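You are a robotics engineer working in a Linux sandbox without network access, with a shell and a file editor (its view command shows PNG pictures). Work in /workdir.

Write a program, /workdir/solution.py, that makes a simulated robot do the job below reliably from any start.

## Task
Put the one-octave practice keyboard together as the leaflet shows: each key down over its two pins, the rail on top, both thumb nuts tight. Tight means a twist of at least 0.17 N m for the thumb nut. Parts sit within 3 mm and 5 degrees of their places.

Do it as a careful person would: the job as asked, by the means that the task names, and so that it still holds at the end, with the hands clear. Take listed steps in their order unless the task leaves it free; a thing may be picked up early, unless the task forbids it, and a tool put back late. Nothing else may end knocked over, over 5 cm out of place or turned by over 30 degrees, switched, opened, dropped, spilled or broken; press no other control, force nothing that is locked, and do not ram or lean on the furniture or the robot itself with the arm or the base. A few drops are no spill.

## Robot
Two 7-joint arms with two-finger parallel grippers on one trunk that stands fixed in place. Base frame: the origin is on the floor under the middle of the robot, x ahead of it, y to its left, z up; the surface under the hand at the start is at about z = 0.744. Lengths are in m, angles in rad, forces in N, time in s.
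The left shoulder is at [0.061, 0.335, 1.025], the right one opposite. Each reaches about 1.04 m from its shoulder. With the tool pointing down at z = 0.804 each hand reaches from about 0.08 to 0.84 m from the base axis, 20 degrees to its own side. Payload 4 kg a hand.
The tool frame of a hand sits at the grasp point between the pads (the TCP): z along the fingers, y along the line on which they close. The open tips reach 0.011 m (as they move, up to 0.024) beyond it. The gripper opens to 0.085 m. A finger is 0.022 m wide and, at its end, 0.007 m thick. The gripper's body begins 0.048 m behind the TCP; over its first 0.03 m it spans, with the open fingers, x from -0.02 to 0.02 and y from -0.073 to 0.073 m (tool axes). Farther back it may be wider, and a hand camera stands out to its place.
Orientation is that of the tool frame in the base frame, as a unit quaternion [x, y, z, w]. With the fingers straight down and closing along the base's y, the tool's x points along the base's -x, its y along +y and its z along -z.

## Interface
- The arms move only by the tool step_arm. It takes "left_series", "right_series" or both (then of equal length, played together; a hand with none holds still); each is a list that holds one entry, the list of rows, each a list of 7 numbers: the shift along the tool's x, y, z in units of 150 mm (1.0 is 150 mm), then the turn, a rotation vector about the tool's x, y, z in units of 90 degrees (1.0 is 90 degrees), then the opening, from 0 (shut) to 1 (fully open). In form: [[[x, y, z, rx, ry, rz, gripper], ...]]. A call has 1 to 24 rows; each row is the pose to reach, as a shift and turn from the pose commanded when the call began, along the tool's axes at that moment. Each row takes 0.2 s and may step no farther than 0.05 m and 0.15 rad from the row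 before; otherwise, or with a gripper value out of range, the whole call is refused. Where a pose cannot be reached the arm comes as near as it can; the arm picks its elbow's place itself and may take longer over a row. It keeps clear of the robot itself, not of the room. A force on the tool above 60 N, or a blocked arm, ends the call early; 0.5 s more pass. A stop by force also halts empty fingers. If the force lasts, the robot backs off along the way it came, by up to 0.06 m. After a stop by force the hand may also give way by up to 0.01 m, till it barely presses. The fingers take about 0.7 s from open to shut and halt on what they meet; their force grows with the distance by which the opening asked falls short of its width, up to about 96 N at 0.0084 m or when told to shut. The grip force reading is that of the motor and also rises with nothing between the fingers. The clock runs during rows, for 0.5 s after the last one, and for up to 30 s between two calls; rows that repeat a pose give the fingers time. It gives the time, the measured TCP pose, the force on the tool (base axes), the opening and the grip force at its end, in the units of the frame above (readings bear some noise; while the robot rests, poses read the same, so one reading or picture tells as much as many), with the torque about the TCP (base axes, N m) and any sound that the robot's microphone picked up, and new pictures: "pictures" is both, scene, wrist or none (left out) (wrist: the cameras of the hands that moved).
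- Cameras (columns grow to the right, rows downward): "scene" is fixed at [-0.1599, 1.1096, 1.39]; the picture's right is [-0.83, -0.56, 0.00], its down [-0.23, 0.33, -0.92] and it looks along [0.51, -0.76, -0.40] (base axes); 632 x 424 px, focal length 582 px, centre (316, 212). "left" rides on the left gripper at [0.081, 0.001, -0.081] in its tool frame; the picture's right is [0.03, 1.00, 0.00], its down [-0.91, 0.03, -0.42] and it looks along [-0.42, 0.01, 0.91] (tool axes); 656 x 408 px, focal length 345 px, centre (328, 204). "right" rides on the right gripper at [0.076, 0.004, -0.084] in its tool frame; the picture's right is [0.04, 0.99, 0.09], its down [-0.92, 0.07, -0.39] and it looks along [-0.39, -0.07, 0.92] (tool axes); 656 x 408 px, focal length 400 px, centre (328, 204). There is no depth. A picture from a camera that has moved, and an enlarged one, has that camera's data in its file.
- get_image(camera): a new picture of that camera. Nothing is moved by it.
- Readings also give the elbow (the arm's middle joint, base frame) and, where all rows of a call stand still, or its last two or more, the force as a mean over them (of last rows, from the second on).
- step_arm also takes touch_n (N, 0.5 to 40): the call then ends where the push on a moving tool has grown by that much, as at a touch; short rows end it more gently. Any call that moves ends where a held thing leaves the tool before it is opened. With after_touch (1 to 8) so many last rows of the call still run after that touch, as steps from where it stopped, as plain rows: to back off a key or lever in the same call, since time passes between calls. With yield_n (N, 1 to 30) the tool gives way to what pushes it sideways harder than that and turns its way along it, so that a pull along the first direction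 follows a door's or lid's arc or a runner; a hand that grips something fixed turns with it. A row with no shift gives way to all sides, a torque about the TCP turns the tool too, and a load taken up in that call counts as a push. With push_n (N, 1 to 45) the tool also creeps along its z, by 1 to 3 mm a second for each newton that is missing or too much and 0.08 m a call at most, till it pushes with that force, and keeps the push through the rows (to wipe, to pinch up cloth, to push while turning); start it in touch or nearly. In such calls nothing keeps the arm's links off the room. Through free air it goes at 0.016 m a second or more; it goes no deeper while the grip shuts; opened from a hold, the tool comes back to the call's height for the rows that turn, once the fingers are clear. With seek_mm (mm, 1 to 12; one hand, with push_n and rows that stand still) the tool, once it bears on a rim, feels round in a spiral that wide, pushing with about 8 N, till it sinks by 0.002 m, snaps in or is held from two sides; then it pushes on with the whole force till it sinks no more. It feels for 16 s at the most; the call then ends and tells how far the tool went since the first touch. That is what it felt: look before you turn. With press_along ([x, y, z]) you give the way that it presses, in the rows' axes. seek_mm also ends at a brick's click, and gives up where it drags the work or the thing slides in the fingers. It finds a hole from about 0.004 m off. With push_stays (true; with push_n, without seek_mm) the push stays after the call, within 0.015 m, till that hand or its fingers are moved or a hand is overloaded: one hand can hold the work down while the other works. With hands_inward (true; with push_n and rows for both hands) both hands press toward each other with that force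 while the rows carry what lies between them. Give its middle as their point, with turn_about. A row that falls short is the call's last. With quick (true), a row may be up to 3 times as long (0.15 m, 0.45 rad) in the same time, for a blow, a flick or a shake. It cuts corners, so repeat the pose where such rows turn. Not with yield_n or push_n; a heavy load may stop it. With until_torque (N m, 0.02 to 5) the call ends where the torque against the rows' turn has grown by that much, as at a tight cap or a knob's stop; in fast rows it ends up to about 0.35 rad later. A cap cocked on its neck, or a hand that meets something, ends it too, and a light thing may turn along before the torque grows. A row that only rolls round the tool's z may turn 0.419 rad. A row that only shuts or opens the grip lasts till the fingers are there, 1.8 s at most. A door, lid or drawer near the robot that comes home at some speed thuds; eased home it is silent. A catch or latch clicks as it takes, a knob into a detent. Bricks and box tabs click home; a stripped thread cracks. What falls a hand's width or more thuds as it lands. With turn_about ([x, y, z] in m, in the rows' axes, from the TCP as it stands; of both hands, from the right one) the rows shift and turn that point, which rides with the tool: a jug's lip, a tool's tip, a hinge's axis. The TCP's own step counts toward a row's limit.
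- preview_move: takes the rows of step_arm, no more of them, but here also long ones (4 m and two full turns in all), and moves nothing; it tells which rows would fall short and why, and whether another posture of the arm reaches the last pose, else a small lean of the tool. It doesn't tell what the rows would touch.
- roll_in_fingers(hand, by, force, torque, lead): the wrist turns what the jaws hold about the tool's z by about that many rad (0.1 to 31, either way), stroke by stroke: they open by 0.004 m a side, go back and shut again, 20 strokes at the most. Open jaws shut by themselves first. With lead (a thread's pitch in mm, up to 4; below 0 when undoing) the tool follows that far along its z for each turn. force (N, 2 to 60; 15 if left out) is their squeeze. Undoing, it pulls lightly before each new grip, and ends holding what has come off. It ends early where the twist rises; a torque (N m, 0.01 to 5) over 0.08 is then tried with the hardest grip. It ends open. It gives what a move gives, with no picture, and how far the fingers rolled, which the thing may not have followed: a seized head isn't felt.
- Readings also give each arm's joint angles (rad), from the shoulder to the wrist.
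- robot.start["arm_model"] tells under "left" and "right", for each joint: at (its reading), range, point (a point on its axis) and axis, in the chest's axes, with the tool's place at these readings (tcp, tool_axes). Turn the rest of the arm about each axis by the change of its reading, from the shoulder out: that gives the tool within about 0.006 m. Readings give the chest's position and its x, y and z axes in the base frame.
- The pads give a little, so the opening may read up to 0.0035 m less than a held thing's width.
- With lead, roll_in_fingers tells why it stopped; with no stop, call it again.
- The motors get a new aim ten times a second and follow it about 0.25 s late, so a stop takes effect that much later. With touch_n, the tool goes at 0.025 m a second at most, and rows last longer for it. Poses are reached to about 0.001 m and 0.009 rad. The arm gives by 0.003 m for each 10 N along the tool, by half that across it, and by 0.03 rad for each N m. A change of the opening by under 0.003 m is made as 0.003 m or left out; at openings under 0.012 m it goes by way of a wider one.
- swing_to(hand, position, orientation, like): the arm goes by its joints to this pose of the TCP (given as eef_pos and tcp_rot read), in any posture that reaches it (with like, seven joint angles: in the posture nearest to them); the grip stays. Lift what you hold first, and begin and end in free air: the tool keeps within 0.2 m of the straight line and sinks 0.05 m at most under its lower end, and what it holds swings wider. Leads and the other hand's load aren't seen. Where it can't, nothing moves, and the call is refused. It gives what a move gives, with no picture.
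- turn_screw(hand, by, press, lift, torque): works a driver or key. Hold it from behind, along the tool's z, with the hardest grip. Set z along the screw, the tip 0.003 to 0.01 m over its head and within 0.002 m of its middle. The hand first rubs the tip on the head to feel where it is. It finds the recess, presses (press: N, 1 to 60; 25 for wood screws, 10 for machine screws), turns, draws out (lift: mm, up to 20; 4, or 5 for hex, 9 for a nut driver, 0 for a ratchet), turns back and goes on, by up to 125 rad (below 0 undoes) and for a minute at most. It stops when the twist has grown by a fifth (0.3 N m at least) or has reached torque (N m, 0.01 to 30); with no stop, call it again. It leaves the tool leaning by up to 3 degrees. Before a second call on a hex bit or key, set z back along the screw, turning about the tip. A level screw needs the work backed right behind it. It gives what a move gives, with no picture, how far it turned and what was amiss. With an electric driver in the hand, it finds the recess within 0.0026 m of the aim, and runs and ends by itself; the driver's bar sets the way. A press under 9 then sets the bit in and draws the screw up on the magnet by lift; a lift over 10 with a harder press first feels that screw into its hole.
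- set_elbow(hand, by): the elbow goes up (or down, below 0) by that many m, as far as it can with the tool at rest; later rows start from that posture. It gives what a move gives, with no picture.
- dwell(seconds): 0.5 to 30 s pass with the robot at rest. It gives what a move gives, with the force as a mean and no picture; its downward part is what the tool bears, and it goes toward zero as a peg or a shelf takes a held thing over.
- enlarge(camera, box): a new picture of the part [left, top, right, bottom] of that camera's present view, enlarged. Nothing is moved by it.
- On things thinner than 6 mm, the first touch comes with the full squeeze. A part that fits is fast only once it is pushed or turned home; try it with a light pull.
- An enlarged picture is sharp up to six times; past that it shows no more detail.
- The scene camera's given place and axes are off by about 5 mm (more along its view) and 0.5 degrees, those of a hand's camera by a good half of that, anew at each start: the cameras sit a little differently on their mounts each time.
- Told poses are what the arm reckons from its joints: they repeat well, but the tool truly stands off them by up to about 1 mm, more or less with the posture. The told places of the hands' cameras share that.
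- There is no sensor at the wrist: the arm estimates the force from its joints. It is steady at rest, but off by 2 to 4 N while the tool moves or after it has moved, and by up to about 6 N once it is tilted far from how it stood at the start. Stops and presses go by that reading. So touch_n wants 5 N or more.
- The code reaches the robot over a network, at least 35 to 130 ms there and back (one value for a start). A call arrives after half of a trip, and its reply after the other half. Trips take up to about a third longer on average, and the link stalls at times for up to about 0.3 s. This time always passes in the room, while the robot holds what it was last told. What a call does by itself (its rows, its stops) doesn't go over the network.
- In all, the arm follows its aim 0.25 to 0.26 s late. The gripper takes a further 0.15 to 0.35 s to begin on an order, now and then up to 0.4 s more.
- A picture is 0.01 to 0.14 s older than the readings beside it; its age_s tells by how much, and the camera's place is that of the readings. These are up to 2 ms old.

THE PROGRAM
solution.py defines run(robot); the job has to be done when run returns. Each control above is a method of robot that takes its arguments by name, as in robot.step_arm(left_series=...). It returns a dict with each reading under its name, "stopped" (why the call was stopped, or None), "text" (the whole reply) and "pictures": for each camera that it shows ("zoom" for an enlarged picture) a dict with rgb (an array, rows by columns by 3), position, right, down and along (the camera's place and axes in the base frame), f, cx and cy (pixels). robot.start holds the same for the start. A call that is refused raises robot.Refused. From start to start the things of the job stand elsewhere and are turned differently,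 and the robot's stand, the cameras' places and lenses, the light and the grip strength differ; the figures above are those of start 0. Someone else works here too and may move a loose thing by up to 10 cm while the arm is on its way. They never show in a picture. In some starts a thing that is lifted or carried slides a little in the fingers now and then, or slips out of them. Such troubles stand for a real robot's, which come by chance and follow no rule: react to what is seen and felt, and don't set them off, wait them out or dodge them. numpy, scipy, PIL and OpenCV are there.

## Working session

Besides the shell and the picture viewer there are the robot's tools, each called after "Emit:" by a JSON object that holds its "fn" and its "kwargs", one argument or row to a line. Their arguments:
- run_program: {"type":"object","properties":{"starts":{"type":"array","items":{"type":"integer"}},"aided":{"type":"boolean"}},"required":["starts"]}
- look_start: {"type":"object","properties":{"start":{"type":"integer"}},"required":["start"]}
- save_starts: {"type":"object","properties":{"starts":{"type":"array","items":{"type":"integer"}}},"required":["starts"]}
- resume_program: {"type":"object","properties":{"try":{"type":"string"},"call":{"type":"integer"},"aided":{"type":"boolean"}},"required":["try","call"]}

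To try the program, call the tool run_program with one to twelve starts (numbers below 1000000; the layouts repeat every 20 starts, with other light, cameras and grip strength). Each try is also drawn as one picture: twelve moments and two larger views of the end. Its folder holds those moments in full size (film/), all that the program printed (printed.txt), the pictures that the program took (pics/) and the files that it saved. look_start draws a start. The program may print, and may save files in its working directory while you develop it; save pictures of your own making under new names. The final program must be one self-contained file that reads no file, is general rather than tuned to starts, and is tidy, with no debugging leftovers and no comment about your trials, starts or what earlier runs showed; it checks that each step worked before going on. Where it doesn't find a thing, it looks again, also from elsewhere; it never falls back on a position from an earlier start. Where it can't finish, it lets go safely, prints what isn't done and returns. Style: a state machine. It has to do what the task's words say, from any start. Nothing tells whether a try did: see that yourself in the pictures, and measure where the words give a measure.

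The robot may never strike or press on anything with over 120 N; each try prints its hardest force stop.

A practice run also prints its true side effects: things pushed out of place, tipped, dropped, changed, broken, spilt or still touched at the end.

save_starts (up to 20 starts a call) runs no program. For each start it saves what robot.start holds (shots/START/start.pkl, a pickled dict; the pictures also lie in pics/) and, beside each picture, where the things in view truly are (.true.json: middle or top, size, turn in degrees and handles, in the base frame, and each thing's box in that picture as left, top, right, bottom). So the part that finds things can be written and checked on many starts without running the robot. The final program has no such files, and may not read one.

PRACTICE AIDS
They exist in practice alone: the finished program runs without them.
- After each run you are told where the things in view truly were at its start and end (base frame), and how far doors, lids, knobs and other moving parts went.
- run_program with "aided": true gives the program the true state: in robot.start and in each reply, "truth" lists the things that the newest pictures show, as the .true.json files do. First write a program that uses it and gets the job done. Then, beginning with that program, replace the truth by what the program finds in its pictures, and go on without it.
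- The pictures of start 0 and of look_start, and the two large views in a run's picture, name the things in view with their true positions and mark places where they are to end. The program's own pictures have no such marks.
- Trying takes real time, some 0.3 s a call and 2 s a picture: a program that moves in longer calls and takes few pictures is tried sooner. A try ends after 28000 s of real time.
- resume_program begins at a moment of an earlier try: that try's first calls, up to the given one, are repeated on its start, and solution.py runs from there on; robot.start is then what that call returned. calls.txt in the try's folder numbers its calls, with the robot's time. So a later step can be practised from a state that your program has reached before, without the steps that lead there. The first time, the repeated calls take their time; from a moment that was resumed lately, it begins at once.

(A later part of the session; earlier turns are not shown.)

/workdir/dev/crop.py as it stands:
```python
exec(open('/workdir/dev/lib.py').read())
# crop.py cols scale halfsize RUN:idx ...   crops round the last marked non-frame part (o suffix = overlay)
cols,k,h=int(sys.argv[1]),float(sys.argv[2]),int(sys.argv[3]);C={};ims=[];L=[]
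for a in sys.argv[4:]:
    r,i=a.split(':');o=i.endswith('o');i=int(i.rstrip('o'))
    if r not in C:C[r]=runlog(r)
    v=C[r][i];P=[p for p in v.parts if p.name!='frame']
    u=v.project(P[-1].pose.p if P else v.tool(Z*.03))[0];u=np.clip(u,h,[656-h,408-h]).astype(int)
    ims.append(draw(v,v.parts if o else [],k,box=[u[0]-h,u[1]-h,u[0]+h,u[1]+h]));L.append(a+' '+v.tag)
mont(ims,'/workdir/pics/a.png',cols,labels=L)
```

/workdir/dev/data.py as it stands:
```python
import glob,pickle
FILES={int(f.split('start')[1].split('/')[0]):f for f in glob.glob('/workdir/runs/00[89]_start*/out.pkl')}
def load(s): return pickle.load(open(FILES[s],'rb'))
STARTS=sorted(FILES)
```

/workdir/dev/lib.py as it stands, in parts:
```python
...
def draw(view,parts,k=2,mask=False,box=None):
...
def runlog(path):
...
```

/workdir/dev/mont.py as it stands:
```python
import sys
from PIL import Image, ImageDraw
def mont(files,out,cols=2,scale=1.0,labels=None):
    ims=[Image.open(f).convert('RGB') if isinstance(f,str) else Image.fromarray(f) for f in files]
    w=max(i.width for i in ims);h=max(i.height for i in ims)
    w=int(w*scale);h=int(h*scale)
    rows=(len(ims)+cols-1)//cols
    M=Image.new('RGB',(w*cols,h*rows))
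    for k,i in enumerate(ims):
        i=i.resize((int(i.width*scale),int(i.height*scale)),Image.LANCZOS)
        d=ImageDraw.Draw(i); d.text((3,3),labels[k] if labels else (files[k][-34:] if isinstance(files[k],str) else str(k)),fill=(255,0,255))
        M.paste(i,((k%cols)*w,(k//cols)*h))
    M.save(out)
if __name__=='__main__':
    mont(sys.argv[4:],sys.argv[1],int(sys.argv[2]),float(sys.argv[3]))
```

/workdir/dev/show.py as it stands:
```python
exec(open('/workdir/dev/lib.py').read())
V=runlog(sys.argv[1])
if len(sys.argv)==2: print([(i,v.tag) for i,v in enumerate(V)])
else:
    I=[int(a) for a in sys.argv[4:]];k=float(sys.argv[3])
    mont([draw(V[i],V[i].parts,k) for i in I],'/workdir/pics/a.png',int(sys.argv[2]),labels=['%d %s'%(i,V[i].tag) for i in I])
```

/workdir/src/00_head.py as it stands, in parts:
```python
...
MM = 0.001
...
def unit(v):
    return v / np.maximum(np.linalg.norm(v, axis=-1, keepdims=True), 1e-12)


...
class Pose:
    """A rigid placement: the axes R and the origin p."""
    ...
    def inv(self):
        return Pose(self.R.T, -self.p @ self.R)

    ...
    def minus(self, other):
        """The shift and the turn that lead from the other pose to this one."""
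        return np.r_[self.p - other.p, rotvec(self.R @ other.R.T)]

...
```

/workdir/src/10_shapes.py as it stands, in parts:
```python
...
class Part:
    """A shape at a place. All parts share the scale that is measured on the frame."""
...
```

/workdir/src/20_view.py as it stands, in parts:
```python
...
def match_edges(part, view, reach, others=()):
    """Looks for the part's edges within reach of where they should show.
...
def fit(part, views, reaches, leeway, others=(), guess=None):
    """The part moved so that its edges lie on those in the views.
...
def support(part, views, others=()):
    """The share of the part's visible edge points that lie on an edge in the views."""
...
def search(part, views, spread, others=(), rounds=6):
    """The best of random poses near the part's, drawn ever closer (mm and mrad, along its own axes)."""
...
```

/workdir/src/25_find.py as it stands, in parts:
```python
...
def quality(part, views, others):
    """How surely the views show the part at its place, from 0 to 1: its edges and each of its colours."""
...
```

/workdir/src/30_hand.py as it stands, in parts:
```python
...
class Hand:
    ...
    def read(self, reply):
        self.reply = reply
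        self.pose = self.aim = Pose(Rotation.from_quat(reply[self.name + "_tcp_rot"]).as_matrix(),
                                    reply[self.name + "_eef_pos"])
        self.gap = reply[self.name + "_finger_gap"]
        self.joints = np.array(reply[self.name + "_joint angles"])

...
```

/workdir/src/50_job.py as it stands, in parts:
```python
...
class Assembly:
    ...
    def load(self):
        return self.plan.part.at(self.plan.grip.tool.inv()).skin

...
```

View /workdir/pics/a.png

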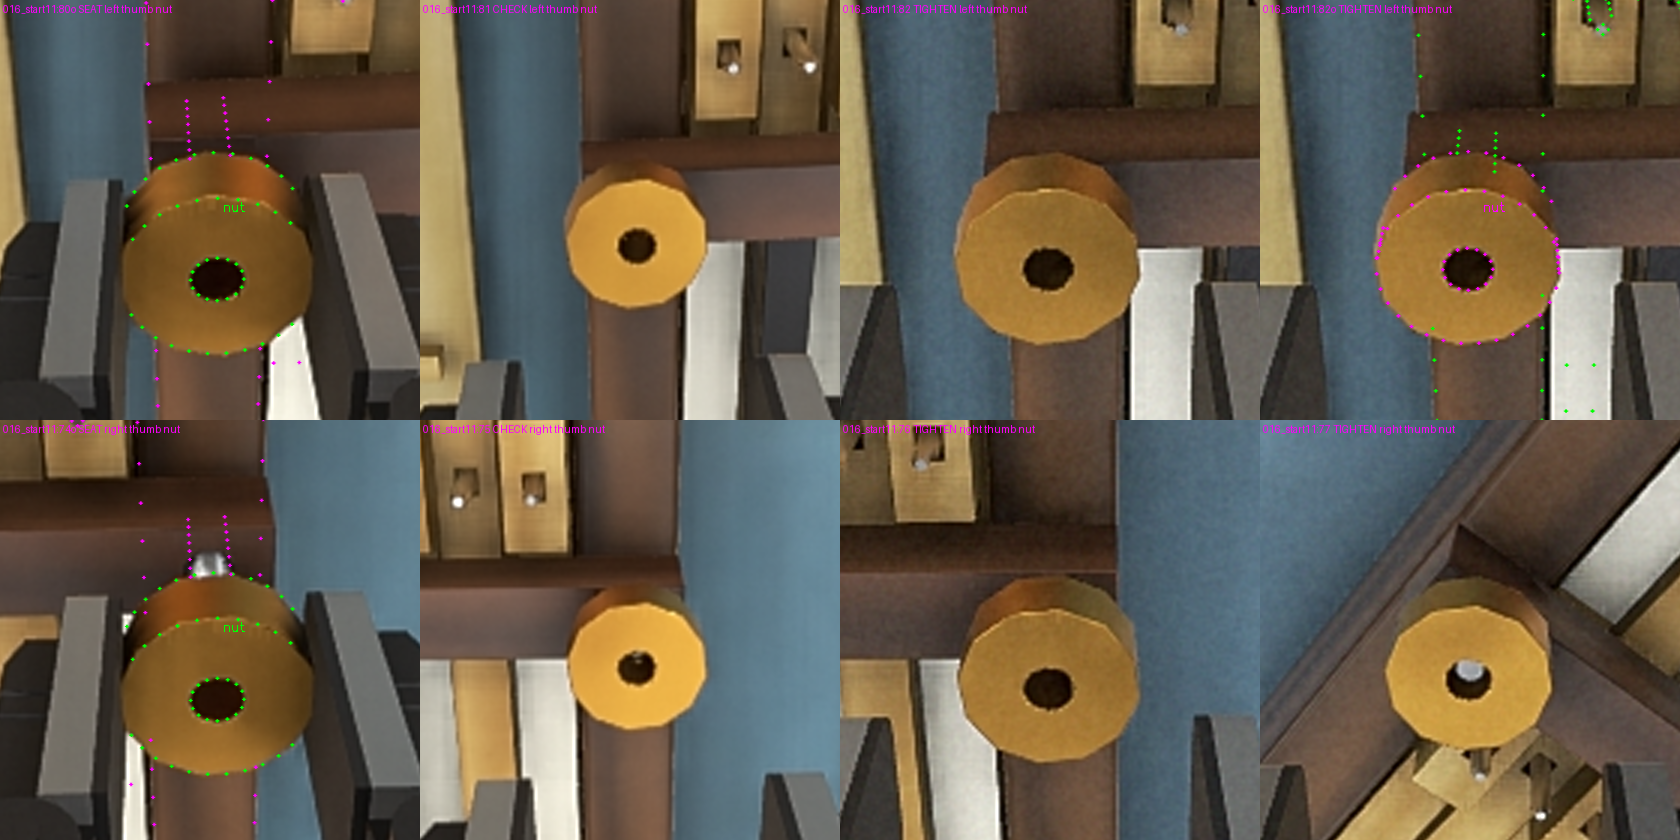

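```bash
cd /workdir && grep -h "squeeze" runs/016_start*/log.txt | awk '$6>13' ; cat > dev/t_nut.py <<'E'
exec(open('/workdir/dev/lib.py').read())
for r in sys.argv[1:]:
  V=runlog(r)
  for i,v in enumerate(V):
    P=[p for p in v.parts if p.name=='nut']
    if not P or 'SURVEY' in v.tag: continue
    p=P[-1];pts,slope,off,w=match_edges(p,v,.7*MM);loc=p.pose.inv()(pts)/p.scale/MM;rad=np.hypot(loc[:,0],loc[:,1])
    out=unit(np.c_[loc[:,:2],0*rad])@p.pose.R.T;g=(slope*out).sum(1)*MM
    top=(loc[:,2]>14)&(rad>10);hole=(loc[:,2]>14)&(rad<5);low=(abs(loc[:,2]-4)<.1)&(rad>10)
    A=np.c_[slope[:,:2]*MM,g*(rad>10),g*hole,slope[:,2]*MM*low];ok=(abs(off)<2)&(w>0);W=np.sqrt(w[ok])
    x=np.linalg.lstsq(A[ok]*W[:,None],off[ok]*W,rcond=None)[0]
    print(r,i,v.tag[:12],'k%.3f'%p.scale,'dist %.0f'%(np.linalg.norm(v.pose.p-p.pose.p)*1000),'dxy,dR,dhole,dlow',x,top[ok].sum(),hole[ok].sum(),low[ok].sum())
E
python dev/t_nut.py 016_start11 016_start12 016_start2 016_start6
```

```text
 334  697.3     squeeze pic 68 14.6 0.0148 76.8 [-0.8, 1.3, 1.5]
 354  734.6     squeeze pic 72 24.0 0.0244 72.9 [-1.5, 1.1, 2.0]
 389  964.8     squeeze pic 78 24.0 0.024 71.5 [-0.9, -0.9, 2.0]
  56  168.2     squeeze pic 19 14.7 0.0153 22.4 [-1.9, 0.6, -0.1]
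 331  676.2     squeeze pic 70 13.8 0.0141 25.2 [0.4, 0.4, 1.6]
 349  705.1     squeeze pic 74 22.8 0.0228 22.7 [0.3, -0.3, 0.6]
 382  988.7     squeeze pic 80 22.8 0.0219 19.8 [-0.1, -0.3, 0.1]
 368  764.5     squeeze pic 93 26.7 0.0272 45.0 [0.6, 1.5, -0.5]
 400  823.5     squeeze pic 99 14.3 0.0144 47.6 [0.1, 1.3, 0.9]
 420  853.1     squeeze pic 103 23.5 0.0224 43.1 [-0.8, -0.4, -0.1]
 454 1081.8     squeeze pic 109 23.5 0.0224 43.7 [0.4, 0.2, -0.8]
 314  608.2     squeeze pic 67 13.8 0.0141 33.7 [2.6, -0.2, 2.9]
 334  640.0     squeeze pic 71 22.7 0.0221 23.7 [1.9, -1.1, 1.3]
 371  908.5     squeeze pic 77 22.7 0.0216 23.8 [2.2, -2.1, 2.8]
 413  988.3     squeeze pic 86 22.7 0.0216 23.5 [-0.4, -0.5, 2.3]
016_start11 73 SEAT right t k1.026 dist 140 dxy,dR,dhole,dlow [ 0.04 -0.01  0.04  0.02  0.5 ] 21 16 12
016_start11 74 SEAT right t k1.026 dist 140 dxy,dR,dhole,dlow [ 0.04 -0.01  0.05  0.01  0.39] 20 16 12
016_start11 75 CHECK right  k1.026 dist 192 dxy,dR,dhole,dlow [ 0.    0.    0.01 -0.07  0.4 ] 31 16 11
016_start11 76 TIGHTEN righ k1.026 dist 163 dxy,dR,dhole,dlow [ 0.03  0.01  0.03 -0.04  0.68] 31 16 12
016_start11 77 TIGHTEN righ k1.026 dist 178 dxy,dR,dhole,dlow [-0.02 -0.02  0.01  0.02  0.31] 31 16 12
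016_start11 79 SEAT left th k1.026 dist 140 dxy,dR,dhole,dlow [ 0.01  0.   -0.01  0.05  0.11] 20 16 12
016_start11 80 SEAT left th k1.026 dist 140 dxy,dR,dhole,dlow [ 0.03  0.    0.05 -0.03  0.22] 21 16 12
016_start11 81 CHECK left t k1.026 dist 191 dxy,dR,dhole,dlow [-0.05 -0.02  0.06 -0.03  0.38] 31 16 8
016_start11 82 TIGHTEN left k1.026 dist 161 dxy,dR,dhole,dlow [ 0.05  0.    0.06 -0.02  0.75] 31 16 12
016_start11 83 TIGHTEN left k1.026 dist 197 dxy,dR,dhole,dlow [-0.14  0.16 -0.17  0.01 -0.93] 12 16 2
016_start12 75 SEAT right t k0.975 dist 137 dxy,dR,dhole,dlow [ 0.02 -0.    0.02  0.01  0.23] 19 16 12
016_start12 76 SEAT right t k0.975 dist 137 dxy,dR,dhole,dlow [ 0.02 -0.    0.04 -0.01  0.22] 20 16 12
016_start12 77 CHECK right  k0.975 dist 190 dxy,dR,dhole,dlow [ 0.01 -0.01  0.04 -0.07  0.45] 31 16 12
016_start12 78 TIGHTEN righ k0.975 dist 166 dxy,dR,dhole,dlow [ 0.02  0.01  0.05 -0.08  0.75] 31 16 12
016_start12 79 TIGHTEN righ k0.975 dist 176 dxy,dR,dhole,dlow [-0.01 -0.01  0.   -0.06  0.43] 31 16 10
016_start12 81 SEAT left th k0.975 dist 137 dxy,dR,dhole,dlow [ 0.05 -0.01  0.08  0.02  0.53] 19 16 11
016_start12 82 SEAT left th k0.975 dist 136 dxy,dR,dhole,dlow [ 0.02 -0.    0.05  0.01  0.31] 19 16 10
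016_start12 83 SEAT left th k0.975 dist 137 dxy,dR,dhole,dlow [ 0.03 -0.    0.04  0.01  0.29] 19 16 10
016_start12 84 CHECK left t k0.975 dist 188 dxy,dR,dhole,dlow [ 0.02 -0.    0.04 -0.1   0.75] 31 16 12
016_start12 85 TIGHTEN left k0.975 dist 168 dxy,dR,dhole,dlow [ 0.02  0.01  0.01 -0.11  0.56] 31 16 12
016_start12 86 TIGHTEN left k0.975 dist 177 dxy,dR,dhole,dlow [ 0.   -0.02 -0.02 -0.01  0.32] 31 16 12
016_start2 104 SEAT right t k1.005 dist 136 dxy,dR,dhole,dlow [ 0.05  0.01  0.07 -0.    0.43] 18 16 11
016_start2 105 SEAT right t k1.005 dist 136 dxy,dR,dhole,dlow [ 0.04 -0.    0.07 -0.02  0.3 ] 18 16 11
016_start2 106 CHECK right  k1.005 dist 185 dxy,dR,dhole,dlow [ 0.01  0.01  0.02 -0.18  0.39] 31 16 12
016_start2 107 TIGHTEN righ k1.005 dist 160 dxy,dR,dhole,dlow [ 0.04  0.01  0.05 -0.17  0.77] 31 16 12
016_start2 108 TIGHTEN righ k1.005 dist 171 dxy,dR,dhole,dlow [ 0.04  0.    0.03 -0.07  0.82] 31 16 12
016_start2 110 SEAT left th k1.005 dist 137 dxy,dR,dhole,dlow [ 0.04  0.02 -0.03 -0.03  0.33] 19 16 11
016_start2 111 SEAT left th k1.005 dist 138 dxy,dR,dhole,dlow [ 0.01  0.    0.02 -0.02  0.15] 19 16 11
016_start2 112 CHECK left t k1.005 dist 188 dxy,dR,dhole,dlow [ 0.03 -0.02  0.04 -0.18  0.67] 31 16 12
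016_start2 113 TIGHTEN left k1.005 dist 157 dxy,dR,dhole,dlow [ 0.04  0.    0.04 -0.06  0.77] 31 16 12
016_start2 114 TIGHTEN left k1.005 dist 166 dxy,dR,dhole,dlow [-0.02 -0.01  0.02 -0.01  0.36] 31 16 12
016_start6 72 SEAT right t k0.971 dist 143 dxy,dR,dhole,dlow [ 0.04  0.   -0.    0.03  0.28] 18 16 11
016_start6 73 SEAT right t k0.971 dist 143 dxy,dR,dhole,dlow [ 0.02 -0.    0.02 -0.01  0.17] 17 16 11
016_start6 74 CHECK right  k0.971 dist 195 dxy,dR,dhole,dlow [-0.02 -0.   -0.01 -0.12  0.03] 31 16 10
016_start6 75 TIGHTEN righ k0.971 dist 161 dxy,dR,dhole,dlow [ 0.02  0.01  0.01 -0.05  0.56] 31 16 13
016_start6 76 TIGHTEN righ k0.971 dist 170 dxy,dR,dhole,dlow [-0.02  0.01 -0.01 -0.01  0.22] 31 16 12
016_start6 78 SEAT left th k0.971 dist 135 dxy,dR,dhole,dlow [-0.05 -0.03  0.19 -0.13 -0.12] 18 15 4
016_start6 79 SEAT left th k0.971 dist 129 dxy,dR,dhole,dlow [ 0.02  0.03  0.17 -0.15  0.04] 17 15 3
016_start6 80 SEAT left th k0.971 dist 129 dxy,dR,dhole,dlow [-0.02  0.01  0.09 -0.19  0.11] 17 15 4
016_start6 81 CHECK left t k0.971 dist 152 dxy,dR,dhole,dlow [-0.03  0.03  0.04  0.04  0.12] 15 12 8
016_start6 87 SEAT left th k0.971 dist 128 dxy,dR,dhole,dlow [-0.1  -0.01  0.17 -0.1   0.11] 19 16 5
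016_start6 88 SEAT left th k0.971 dist 128 dxy,dR,dhole,dlow [-0.03 -0.01  0.03 -0.1   0.02] 18 16 2
016_start6 89 CHECK left t k0.971 dist 156 dxy,dR,dhole,dlow [-0.    0.    0.02 -0.12  0.03] 31 16 11
016_start6 90 TIGHTEN left k0.971 dist 161 dxy,dR,dhole,dlow [ 0.04  0.02  0.03 -0.04  0.57] 31 16 13
016_start6 91 TIGHTEN left k0.971 dist 169 dxy,dR,dhole,dlow [-0.   -0.03 -0.   -0.01  0.35] 31 16 12
```

```bash
cd /workdir && grep -h squeeze runs/016_start6/log.txt | cut -c1-60 | head -8; python dev/crop.py 4 2 110 016_start6:77 016_start6:78o 016_start6:79o 016_start6:80o 016_start6:81o 016_start6:86 016_start6:87o 016_start6:89o
```

```text
  57  174.8     squeeze pic 19 11.7 0.0115 27.5 [-1.0, -0.5,
  78  210.7     squeeze pic 23 11.7 0.0115 27.2 [-1.3, 0.4, 
  99  244.3     squeeze pic 27 11.7 0.0115 26.8 [-0.2, 0.3, 
 118  270.6     squeeze pic 31 11.7 0.0115 27.0 [-0.4, 0.4, 
 139  305.6     squeeze pic 35 11.7 0.0115 32.0 [0.2, 0.1, 0
 163  346.2     squeeze pic 39 11.7 0.0115 27.5 [-0.7, 0.8, 
 183  377.8     squeeze pic 43 11.7 0.0115 26.8 [-1.1, 1.2, 
 205  417.9     squeeze pic 47 11.7 0.0115 27.9 [1.6, -1.5, 
```

View /workdir/pics/a.png

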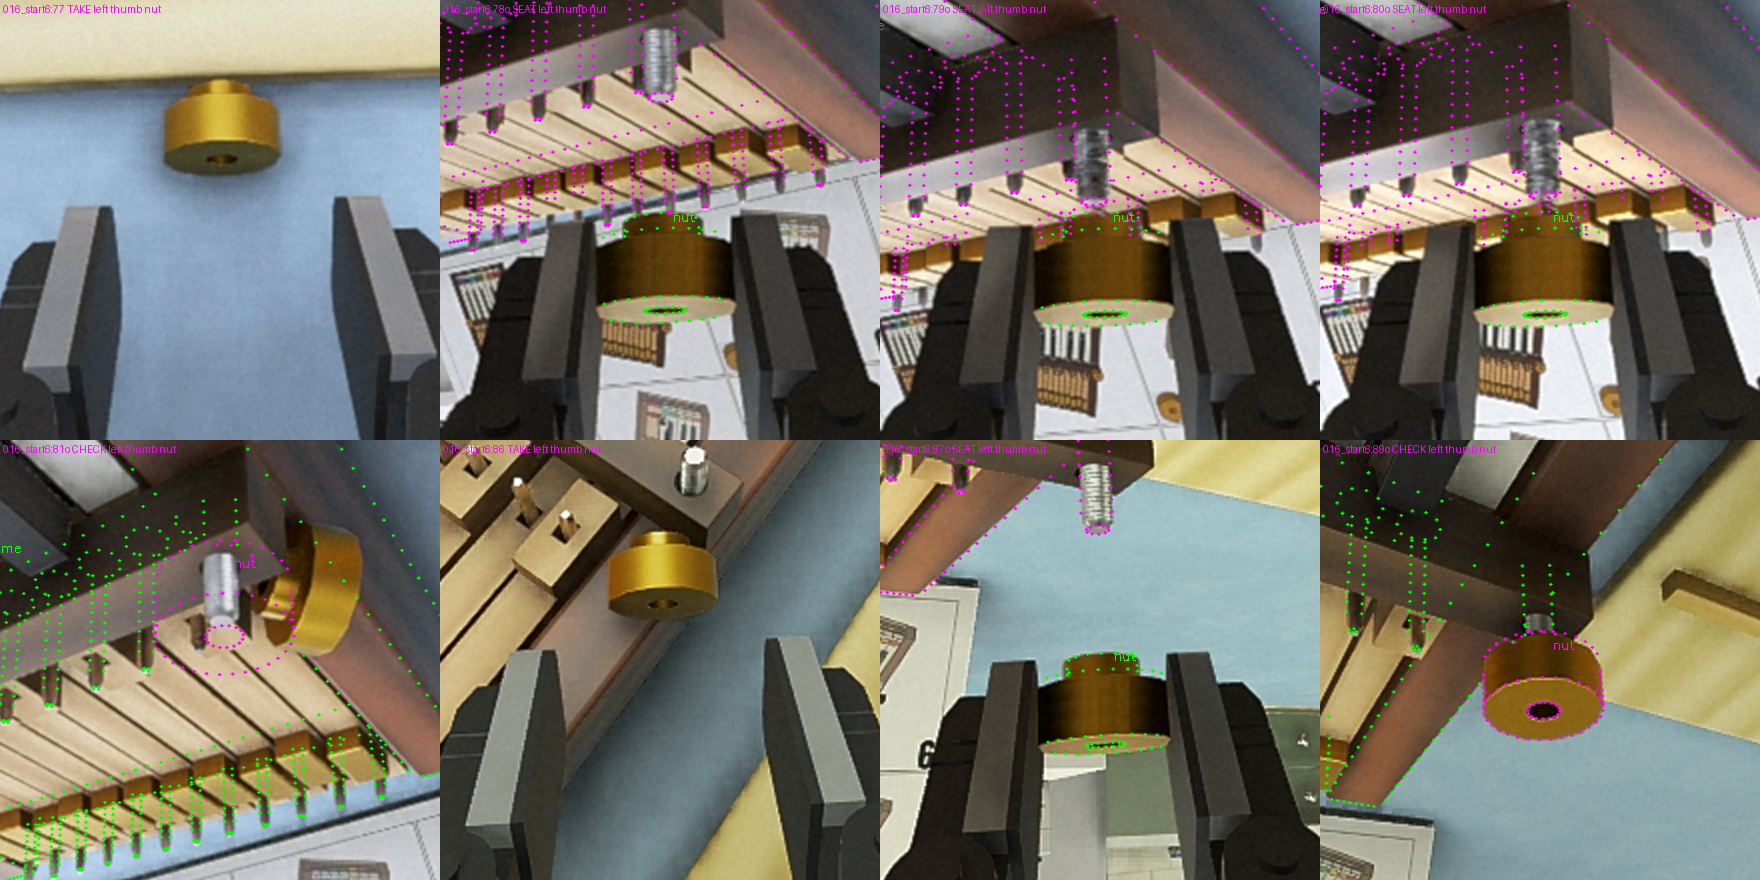

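```bash
cd /workdir
cat > dev/lg.sh <<'E'
#!/bin/sh
# lg.sh RUN from to : compact log between call numbers
awk -v a=${2:-0} -v b=${3:-99999} '$1>=a && $1<=b' /workdir/runs/$1/log.txt | sed -e 's/the force on the tool changed by as much as was asked.*l[i]* \[\]/TOUCH/; s/the twist at the wrist rose to the torque asked for/TQ/; s/  */ /g' | cut -c1-${4:-330}
E
chmod +x dev/lg.sh; dev/lg.sh 016_start2 0 392 | grep -E "scan|SETB|TOUCH|SHORT|stop|THEN|plan black|HAND" ; dev/lg.sh 016_start2 355 392 | grep -v scan;  dev/lg.sh 016_start12 0 85
```

```text
 30 79.0 scan pic 9 [0.51 0.23 0.75] new D(415 272 762 h-176 t0 q0.87) E(494 191 762 h5 t1 q0.86) G(482 373 761 h4 t0 q0.88) F(484 234 762 h-2 t0 q0.87) A(481 408 761 h1 t0 q0.86) C(537 513 746 h-171 t0 q0.93) B(482 317 761 h-2 t1 q0.84) black(509 -176 762 h-172 t1 q0.89) black(505 -191 746 h-174 t2 q0.66) black(457 -81 754 h7 t
 36 115.5 scan pic 12 [0.51 0.46 0.75] new gone hints rail(498 402 769 h1 t96 q0.71) nut(557 652 762 h-34 t16 q0.42)
 43 137.3 scan pic 15 [ 0.53 -0.17 0.75] new black(502 -253 762 h5 t1 q0.82) black(522 -312 761 h-170 t0 q0.83) black(513 -355 761 h16 t1 q0.79) rail(525 -208 760 h-171 t3 q0.84) nut(631 -385 753 h0 t0 q0.87) nut(377 -414 756 h0 t0 q0.72) gone black(505 -191 746 h-174 t2 q0.66) black(457 -81 754 h7 t89 q0.70) hints nut(379 -408 
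 49 159.5 scan pic 18 [ 0.54 -0.4 0.75] new gone hints
 55 173.9 scan pic 21 [0.52 0.03 0.75] new black(460 -112 758 h8 t104 q0.67) gone hints black(291 157 807 h98 t166 q0.38)
 99 256.6 plan black(509 -176 762 h-172 t1 q0.89) right cost 0.00 x 35 rot [0. 0. 0.] slant 0.00 open 23.1 
 123 303.2 SHORT right [ 0.46 -0.55 1.08] [-3.5 -1. -2.7 2. -4. -4. ] [-0.576, 0.346, -0.073, 1.335, 0.021, 1.459, 0.499]
 142 330.9 plan black(502 -253 762 h5 t1 q0.82) right cost 0.00 x 35 rot [0. 0. 0.] slant 0.00 open 23.1 
 150 347.3 SHORT right [ 0.54 -0.25 0.8 ] [ 1.01 1.06 2.78 1.18 -0.98 0.89] [0.077, 0.721, -0.157, 1.695, 0.178, 0.742, -0.234]
 151 349.0 SHORT right [ 0.54 -0.25 0.8 ] [-0.8 -1.2 -2.7 0. 0. 0. ] [0.075, 0.724, -0.157, 1.7, 0.18, 0.731, -0.234]
 151 349.0 SETBACK
 160 361.8 scan pic 41 [ 0.5 -0.25 0.76] new black(501 -252 762 h5 t1 q0.78) gone black(460 -112 758 h8 t104 q0.67) hints
 167 378.6 scan pic 44 [0.51 0.23 0.75] new black(457 -80 755 h9 t89 q0.67) gone hints
 167 378.6 plan black(522 -312 761 h-170 t0 q0.83) right cost 0.00 x 35 rot [0. 0. 0.] slant 0.00 open 23.1 
 227 484.4 plan black(501 -252 762 h5 t1 q0.78) right cost 0.00 x 35 rot [0. 0. 0.] slant 0.00 open 23.1 
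 235 502.0 step_arm stopped in row 4 (right hand): the held thing left the tool; the commanded pose is now the measured one [] [[0.5377, -0.2494, 0.8006]]
 236 503.9 SETBACK
 245 514.6 scan pic 60 [ 0.5 -0.25 0.76] new black(501 -250 762 h6 t1 q0.77) gone black(457 -80 755 h9 t89 q0.67) hints
 252 531.9 scan pic 63 [0.51 0.23 0.75] new black(455 -77 760 h8 t93 q0.70) gone hints black(537 102 849 h1 t172 q0.57)
 252 531.9 plan black(501 -250 762 h6 t1 q0.77) right cost 0.00 x 35 rot [0. 0. 0.] slant 0.00 open 23.1 
 290 603.0 plan black(513 -355 761 h16 t1 q0.79) right cost 0.00 x 35 rot [0. 0. 0.] slant 0.00 open 23.1 
 329 668.6 plan black(455 -77 760 h8 t93 q0.70) right cost 1.63 x -80 rot [-1.57 0. -0.45] slant 0.00 open 37.7 THEN black(416 4 888 h150 t45 q0.00) left cost 0.00 x 35 rot [0. 0. 0.] slant 0.00 open 28.1 
 333 682.1 SETBACK
 342 692.5 scan pic 83 [ 0.46 -0.08 0.76] new gone hints black(460 -112 758 h8 t107 q0.42)
 348 703.9 scan pic 86 [ 0.45 -0.1 0.76] new gone hints
 355 718.9 scan pic 89 [0.51 0.23 0.75] new gone hints black(538 87 830 h1 t162 q0.52)
 361 736.5 scan pic 92 [0.53 0.09 0.82] new black(461 -112 759 h8 t105 q0.74) gone hints black(541 23 847 h3 t166 q0.60)
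 361 736.5 plan black(461 -112 759 h8 t105 q0.74) right cost 0.73 x -80 rot [ 1.57 0. -0.15] slant 0.00 open 37.7 THEN black(463 -9 888 h0 t45 q0.00) left cost 0.00 x 35 rot [0. 0. 0.] slant 0.00 open 28.1 
 370 767.1 HAND_OVER black key left of B [-0.59 0.36 -0.11 0.49] [ 1.35 0.53 0.71 -0.52]
 355 718.9 frame pic 89 True [ 0.99 -0.03 -0.57 3.44 0.22 0.3 ] 0.77
 361 736.5 frame pic 92 True [ 0.3 0.6 0.67 0.55 -1.05 0.44] 0.86
 361 736.5 CHOOSE black key left of B [ 0.04 0.1 -0.42 -0.59] [0.05 0.43 0.92 0.83]
 361 736.5 plan black(461 -112 759 h8 t105 q0.74) right cost 0.73 x -80 rot [ 1.57 0. -0.15] slant 0.00 open 37.7 THEN black(463 -9 888 h0 t45 q0.00) left cost 0.00 x 35 rot [0. 0. 0.] slant 0.00 open 28.1 
 361 736.5 TAKE black key left of B
 368 764.5 squeeze pic 93 26.7 0.0272 45.0 [0.6, 1.5, -0.5]
 370 767.1 HAND_OVER black key left of B [-0.59 0.36 -0.11 0.49] [ 1.35 0.53 0.71 -0.52]
 373 771.5 grip pic 94 [ -0.79 -0.46 0.24 -0.87 1.75 -22.9 ] 0.68
 379 783.1 squeeze pic 95 12.1 0.012 45.1 [1.6, -0.3, 0.7]
 382 791.2 SEAT black key left of B [-0.14 0.68 -0.5 0.41] [-0.25 0.36 0.41 0.65]
 384 793.9 grip pic 96 [ 0.43 -0.07 0.39 2.14 -4.72 0.02] 0.91
 384 793.9 frame pic 96 True [ 0.03 -0.68 0.48 -2.95 -1.15 1.57] 0.90
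 387 797.3 grip pic 97 [ 0.01 -0.12 0.08 5.17 -1.39 0.01] 0.88
 387 797.3 frame pic 97 True [ 0.06 0.31 -0.05 0.95 0.27 -0.85] 0.86
 389 800.1 lower True [-0.51 -0.04 3.44 0.81 -1.5 0.34] [-0.2, -1.2, -0.3]
 391 803.5 CHECK black key left of B
 392 804.2 frame pic 98 True [ 0.1 -0.19 0.09 -0.77 -0.45 0.48] 0.90
 392 804.2 seated pic 98 black [0.51 0.11 0.41] [-0.5 -0.21 0. ] 0.77
 392 804.2 CHOOSE rail [ 0.67 0.91 0.15 -0.58] [-0.25 0.36 0.41 0.65]
 392 804.2 plan rail(525 -208 760 h-171 t3 q0.84) right cost 0.00 x 25 rot [0. 0. 0.] slant 0.00 open 25.3 
 392 804.2 TAKE rail
 0 0.0 CALIBRATE key C
 23 65.0 SURVEY key C
 30 80.8 frame pic 9 True [-0.04 -0.36 0.59 1.72 0.1 0.27] 0.83
 30 80.8 scan pic 9 [0.46 0.3 0.74] new A(454 358 759 h7 t1 q0.81) F(452 330 759 h8 t1 q0.87) E(499 274 758 h-176 t4 q0.82) D(412 388 759 h-173 t1 q0.84) G(441 435 759 h8 t1 q0.82) B(389 492 758 h-159 t1 q0.89) C(394 620 749 h-28 t89 q0.84) black(549 -54 756 h-18 t3 q0.79) gone hints D(404 606 781 h-27 t152 q0.57) rail(409 347 7
 36 117.5 scan pic 12 [0.39 0.51 0.74] new gone hints rail(410 330 766 h-173 t87 q0.74) nut(528 817 756 h-123 t76 q0.54)
 43 136.2 frame pic 15 True [ 0.13 0.89 -0.46 -3.73 -1.45 -0.73] 0.82
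 43 136.2 scan pic 15 [ 0.57 -0.08 0.74] new black(578 -127 758 h-170 t2 q0.80) black(588 -155 758 h-169 t0 q0.81) black(602 -212 758 h-167 t0 q0.85) black(655 -385 742 h-173 t1 q0.90) rail(568 -259 758 h4 t0 q0.95) nut(687 -333 743 h0 t0 q0.88) gone hints rail(581 -134 766 h10 t73 q0.55)
 49 154.2 scan pic 18 [ 0.63 -0.29 0.74] new nut(526 -330 751 h0 t0 q0.91) gone hints
 49 154.2 CHOOSE key C [-0.5 0.35 0.03 0.53] [-0.65 0.51 -0.82 0.11]
 49 154.2 plan C(394 620 749 h-28 t89 q0.84) left cost 0.00 x -62 rot [1.57 0. 0. ] slant 0.00 open 25.7 THEN C(426 7 886 h180 t45 q0.00) right cost 0.45 x 35 rot [ 0. 0. -0.15] slant 0.00 open 27.7 
 49 154.2 TAKE key C
 56 168.2 squeeze pic 19 14.7 0.0153 22.4 [-1.9, 0.6, -0.1]
 58 171.0 HAND_OVER key C [-0.87 0.5 -0.02 1.32] [-0.96 0.44 -0.72 0.27]
 61 178.7 grip pic 20 [-0.4 0.24 -0.01 6.5 -3.47 4.67] 0.87
 68 195.0 squeeze pic 21 11.7 0.0117 19.8 [1.3, -0.7, -0.3]
 72 207.2 SEAT key C [-0.71 0.37 -0.29 0.43] [-0.54 1.15 -1.45 2.16]
 76 217.5 grip pic 22 [ 0.27 0.06 0.79 -2.66 0.85 -1.36] 0.88
 76 217.5 frame pic 22 True [ 0.08 -0.94 0.39 2.68 0.52 -1.22] 0.88
 79 221.2 grip pic 23 [ 0.02 0.03 0.11 1.01 -1.91 -0.08] 0.85
 79 221.2 frame pic 23 True [ 0.04 0.13 0.18 -0.53 0.56 -0.15] 0.92
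 81 224.1 lower True [-0. -0.03 7.53 2.21 -3.24 -4.09] [0.7, -1.1, -0.1]
 83 227.5 CHECK key C
 84 228.2 frame pic 24 True [-0.03 -0. -0.34 0.02 -0.46 0.07] 0.90
 84 228.2 seated pic 24 C [0.47 0.01 0.43] [0.47 0.08 0.01] 0.92
 84 228.2 CHOOSE key D [-0.71 0.37 -0.29 0.43] [ 0.88 1.03 0.05 -0.58]
 84 228.2 plan D(412 388 759 h-173 t1 q0.84) left cost 0.00 x 35 rot [0. 0. 0.] slant 0.00 open 22.7 
 84 228.2 TAKE key D
```

```bash
cd /workdir && dev/lg.sh 016_start2 142 152; dev/lg.sh 016_start2 227 237;dev/lg.sh 016_start2 252 266 | grep -v scan; python dev/show.py 016_start2 3 1 38 57 15 21 92 93
```

```text
 142 330.9 frame pic 37 True [-0.03 0.1 0.11 0.5 -0.58 0.66] 0.85
 142 330.9 seated pic 37 E [0.42 0.02 0.64] [-0.42 -0.14 0.67] 0.88
 142 330.9 CHOOSE black key left of E [ 0.41 0.81 -0.16 -0.61] [-0.56 0.36 -0.07 0.49]
 142 330.9 plan black(502 -253 762 h5 t1 q0.82) right cost 0.00 x 35 rot [0. 0. 0.] slant 0.00 open 23.1 
 142 330.9 TAKE black key left of E
 150 347.3 SHORT right [ 0.54 -0.25 0.8 ] [ 1.01 1.06 2.78 1.18 -0.98 0.89] [0.077, 0.721, -0.157, 1.695, 0.178, 0.742, -0.234]
 150 347.3 squeeze pic 38 12.1 0.0036 0.1 [-0.3, 1.5, 4.6]
 151 349.0 SHORT right [ 0.54 -0.25 0.8 ] [-0.8 -1.2 -2.7 0. 0. 0. ] [0.075, 0.724, -0.157, 1.7, 0.18, 0.731, -0.234]
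 151 349.0 SETBACK
 151 349.0 RECOVER black key left of E
 152 350.4 SURVEY black key left of E
 227 484.4 frame pic 56 True [ 0.06 0.02 -0.05 -0.03 0.36 0.08] 0.87
 227 484.4 seated pic 56 G [0.11 0.15 0.24] [-0.11 -0.26 0.37] 0.87
 227 484.4 CHOOSE black key left of G [ 0.47 0.87 -0.16 -0.66] [-0.52 0.35 -0. 0.52]
 227 484.4 plan black(501 -252 762 h5 t1 q0.78) right cost 0.00 x 35 rot [0. 0. 0.] slant 0.00 open 23.1 
 227 484.4 TAKE black key left of G
 235 502.0 step_arm stopped in row 4 (right hand): the held thing left the tool; the commanded pose is now the measured one [] [[0.5377, -0.2494, 0.8006]]
 235 502.0 squeeze pic 57 12.1 0.0047 0.1 [-0.5, 0.7, 0.7]
 236 503.9 SETBACK
 236 503.9 RECOVER black key left of G
 237 505.1 SURVEY black key left of G
 252 531.9 frame pic 63 True [-0.07 0.13 -0.39 2.25 0.94 -0.75] 0.80
 252 531.9 CHOOSE black key left of G [-0.28 -0.02 -0.25 -0. ] [-0.37 0.35 0.23 0.59]
 252 531.9 plan black(501 -250 762 h6 t1 q0.77) right cost 0.00 x 35 rot [0. 0. 0.] slant 0.00 open 23.1 
 252 531.9 TAKE black key left of G
 259 552.4 squeeze pic 64 12.1 0.012 43.7 [-0.8, 0.1, 0.3]
 261 554.9 SEAT black key left of G [-0.57 0.36 -0.08 0.49] [ 0.21 0.58 0.07 -0.04]
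 263 558.5 grip pic 65 [-0.3 0.32 -0.76 -2.16 1.72 1.33] 0.92
 263 558.5 frame pic 65 True [-0.6 -0.62 0.3 -2.35 -0.33 -0.88] 0.79
 266 562.2 grip pic 66 [-0. 0.18 0.06 -7.97 -1.29 0.15] 0.91
 266 562.2 frame pic 66 True [-0.09 -0.11 -0.13 -0.35 0.25 1.08] 0.81
```

View /workdir/pics/a.png

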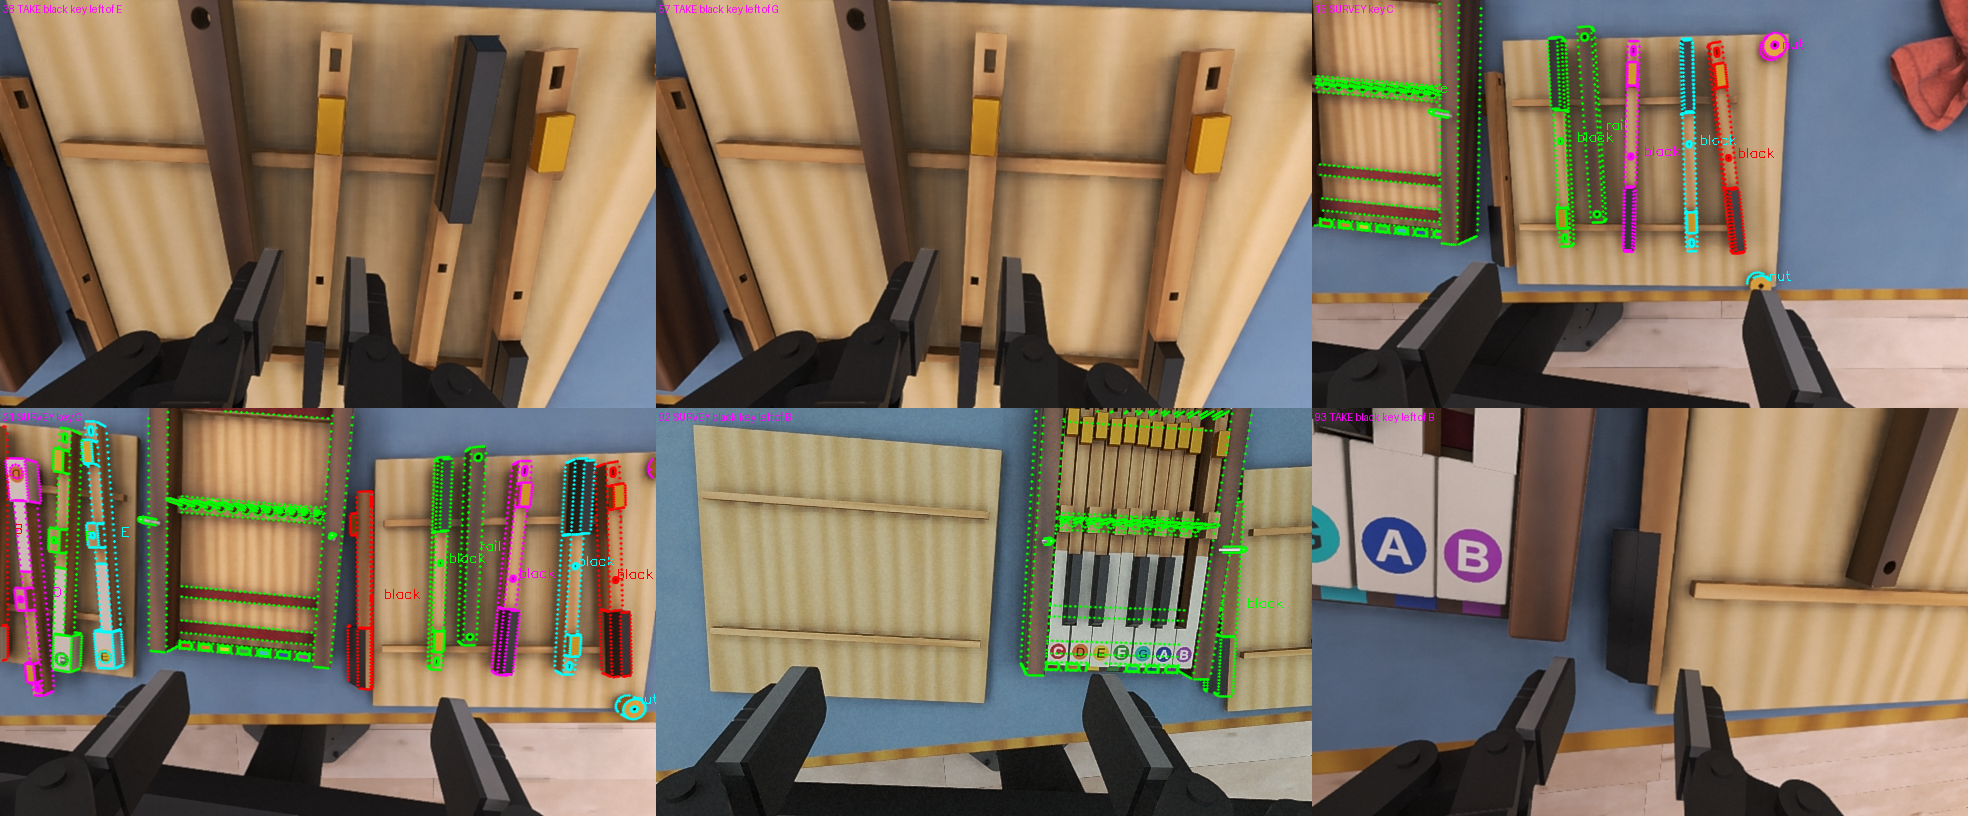

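```bash
cd /workdir && cat > dev/t_close.py <<'E'
exec(open('/workdir/dev/lib.py').read())
ims=[]
for r in sys.argv[1:]:
  V=runlog(r);d=pickle.load(open('runs/%s/out.pkl'%r,'rb'))
  T=[i for i,v in enumerate(V) if v.tag.startswith('TAKE')]
  S=[s for c,s in sorted(d['snaps'].items()) if s['state']=='CHOOSE']
  for i,s in zip(T,S):
    v=V[i];k=s['frame'][1];L=[Part(n,Pose(*p),k) for n,p in s['loose']];f=Part('frame',Pose(*s['frame'][0]),k)
    tip=v.tool(Z*.06);part=min(L,key=lambda p:np.linalg.norm(p.skin-tip,axis=1).min());others=[f]+[p for p in L if p is not part]
    tilt = 1 if part.name == "nut" else 20
    near, _ = search(part, [v], (1.5, 1.5, 1, 0, 0, 5), others, rounds=3)
    F=[fit(start, [v], (2, 2, 1.5, 1, 1, 0.7), (2, 2, 1, tilt, tilt, 20), others, part.pose) for start in (part, near)]
    print(r[4:],i,part.name,*['%s %.2f q%.2f'%(p.pose.minus(part.pose).round(4)*1000,support(p,[v],others),quality(p,[v],others)) for p in F[:1]])
    if i in(38,57) and r.endswith('start2'): ims+=[draw(v,[part],3,box=[290,10,380,408]),draw(v,[F[0]],3,box=[290,10,380,408]),draw(v,[F[1]],3,box=[290,10,380,408])]
if ims: mont(ims,'pics/b.png',6)
E
python dev/t_close.py 016_start2; python dev/show.py 016_start12 3 1 19 20 21
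```

```text
start2 22 C [ 1.5 -0.2 -0.3  0.2 -3.9 -1.1] 0.90 q0.90
start2 26 D [ 0.6  0.5 -0.6  3.4 -2.3 -0.3] 0.92 q0.92
start2 30 black [-0.8  0.1 -0.3 14.4 10.5 -4. ] 0.95 q0.95
start2 34 E [ 0.5  0.2  0.2  7.3  1.1 -0.4] 0.93 q0.93
start2 38 black [ 0.2 -0.  -0.   5.1 -7.  -0.9] 0.87 q0.87
start2 45 black [ 0.2  0.  -0.1  9.9 10.1 -0.9] 0.95 q0.95
start2 49 F [ 0.2  0.3  0.   3.5  4.1 -0.2] 0.93 q0.93
start2 53 G [ 0.3 -0.2 -0.3 -2.3  4.2 -0.3] 0.89 q0.89
start2 57 black [ 0.6 -0.2 -0.2  7.  -7.9 -1.8] 0.87 q0.87
start2 64 black [  0.8  -0.4  -0.8   4.3 -10.1  -1.9] 0.87 q0.87
start2 68 A [ 0.4 -0.1  0.2 -4.7  1.5 -0.7] 0.93 q0.93
start2 72 black [-0.3  0.1  0.   3.2 15.9 -3.4] 0.86 q0.86
start2 76 B [ 0.4 -0.1  0.3 -5.5  3.8  0.1] 0.90 q0.90
start2 80 black [-1.5 -2.3 -0.1  1.2 -2.3 -2. ] 0.22 q0.06
start2 93 black [-0.6 -0.8  0.3 -0.2  0.8 -0.3] 0.66 q0.50
start2 99 rail [ 0.3 -0.5  0.1 -1.5  7.7 -0.2] 0.88 q0.88
start2 103 nut [-0.1  0.2  0.1  0.   0.   0.2] 0.86 q0.86
start2 109 nut [ 0.3 -1.8 -0.5 -0.   0.   0.8] 0.72 q0.72
```

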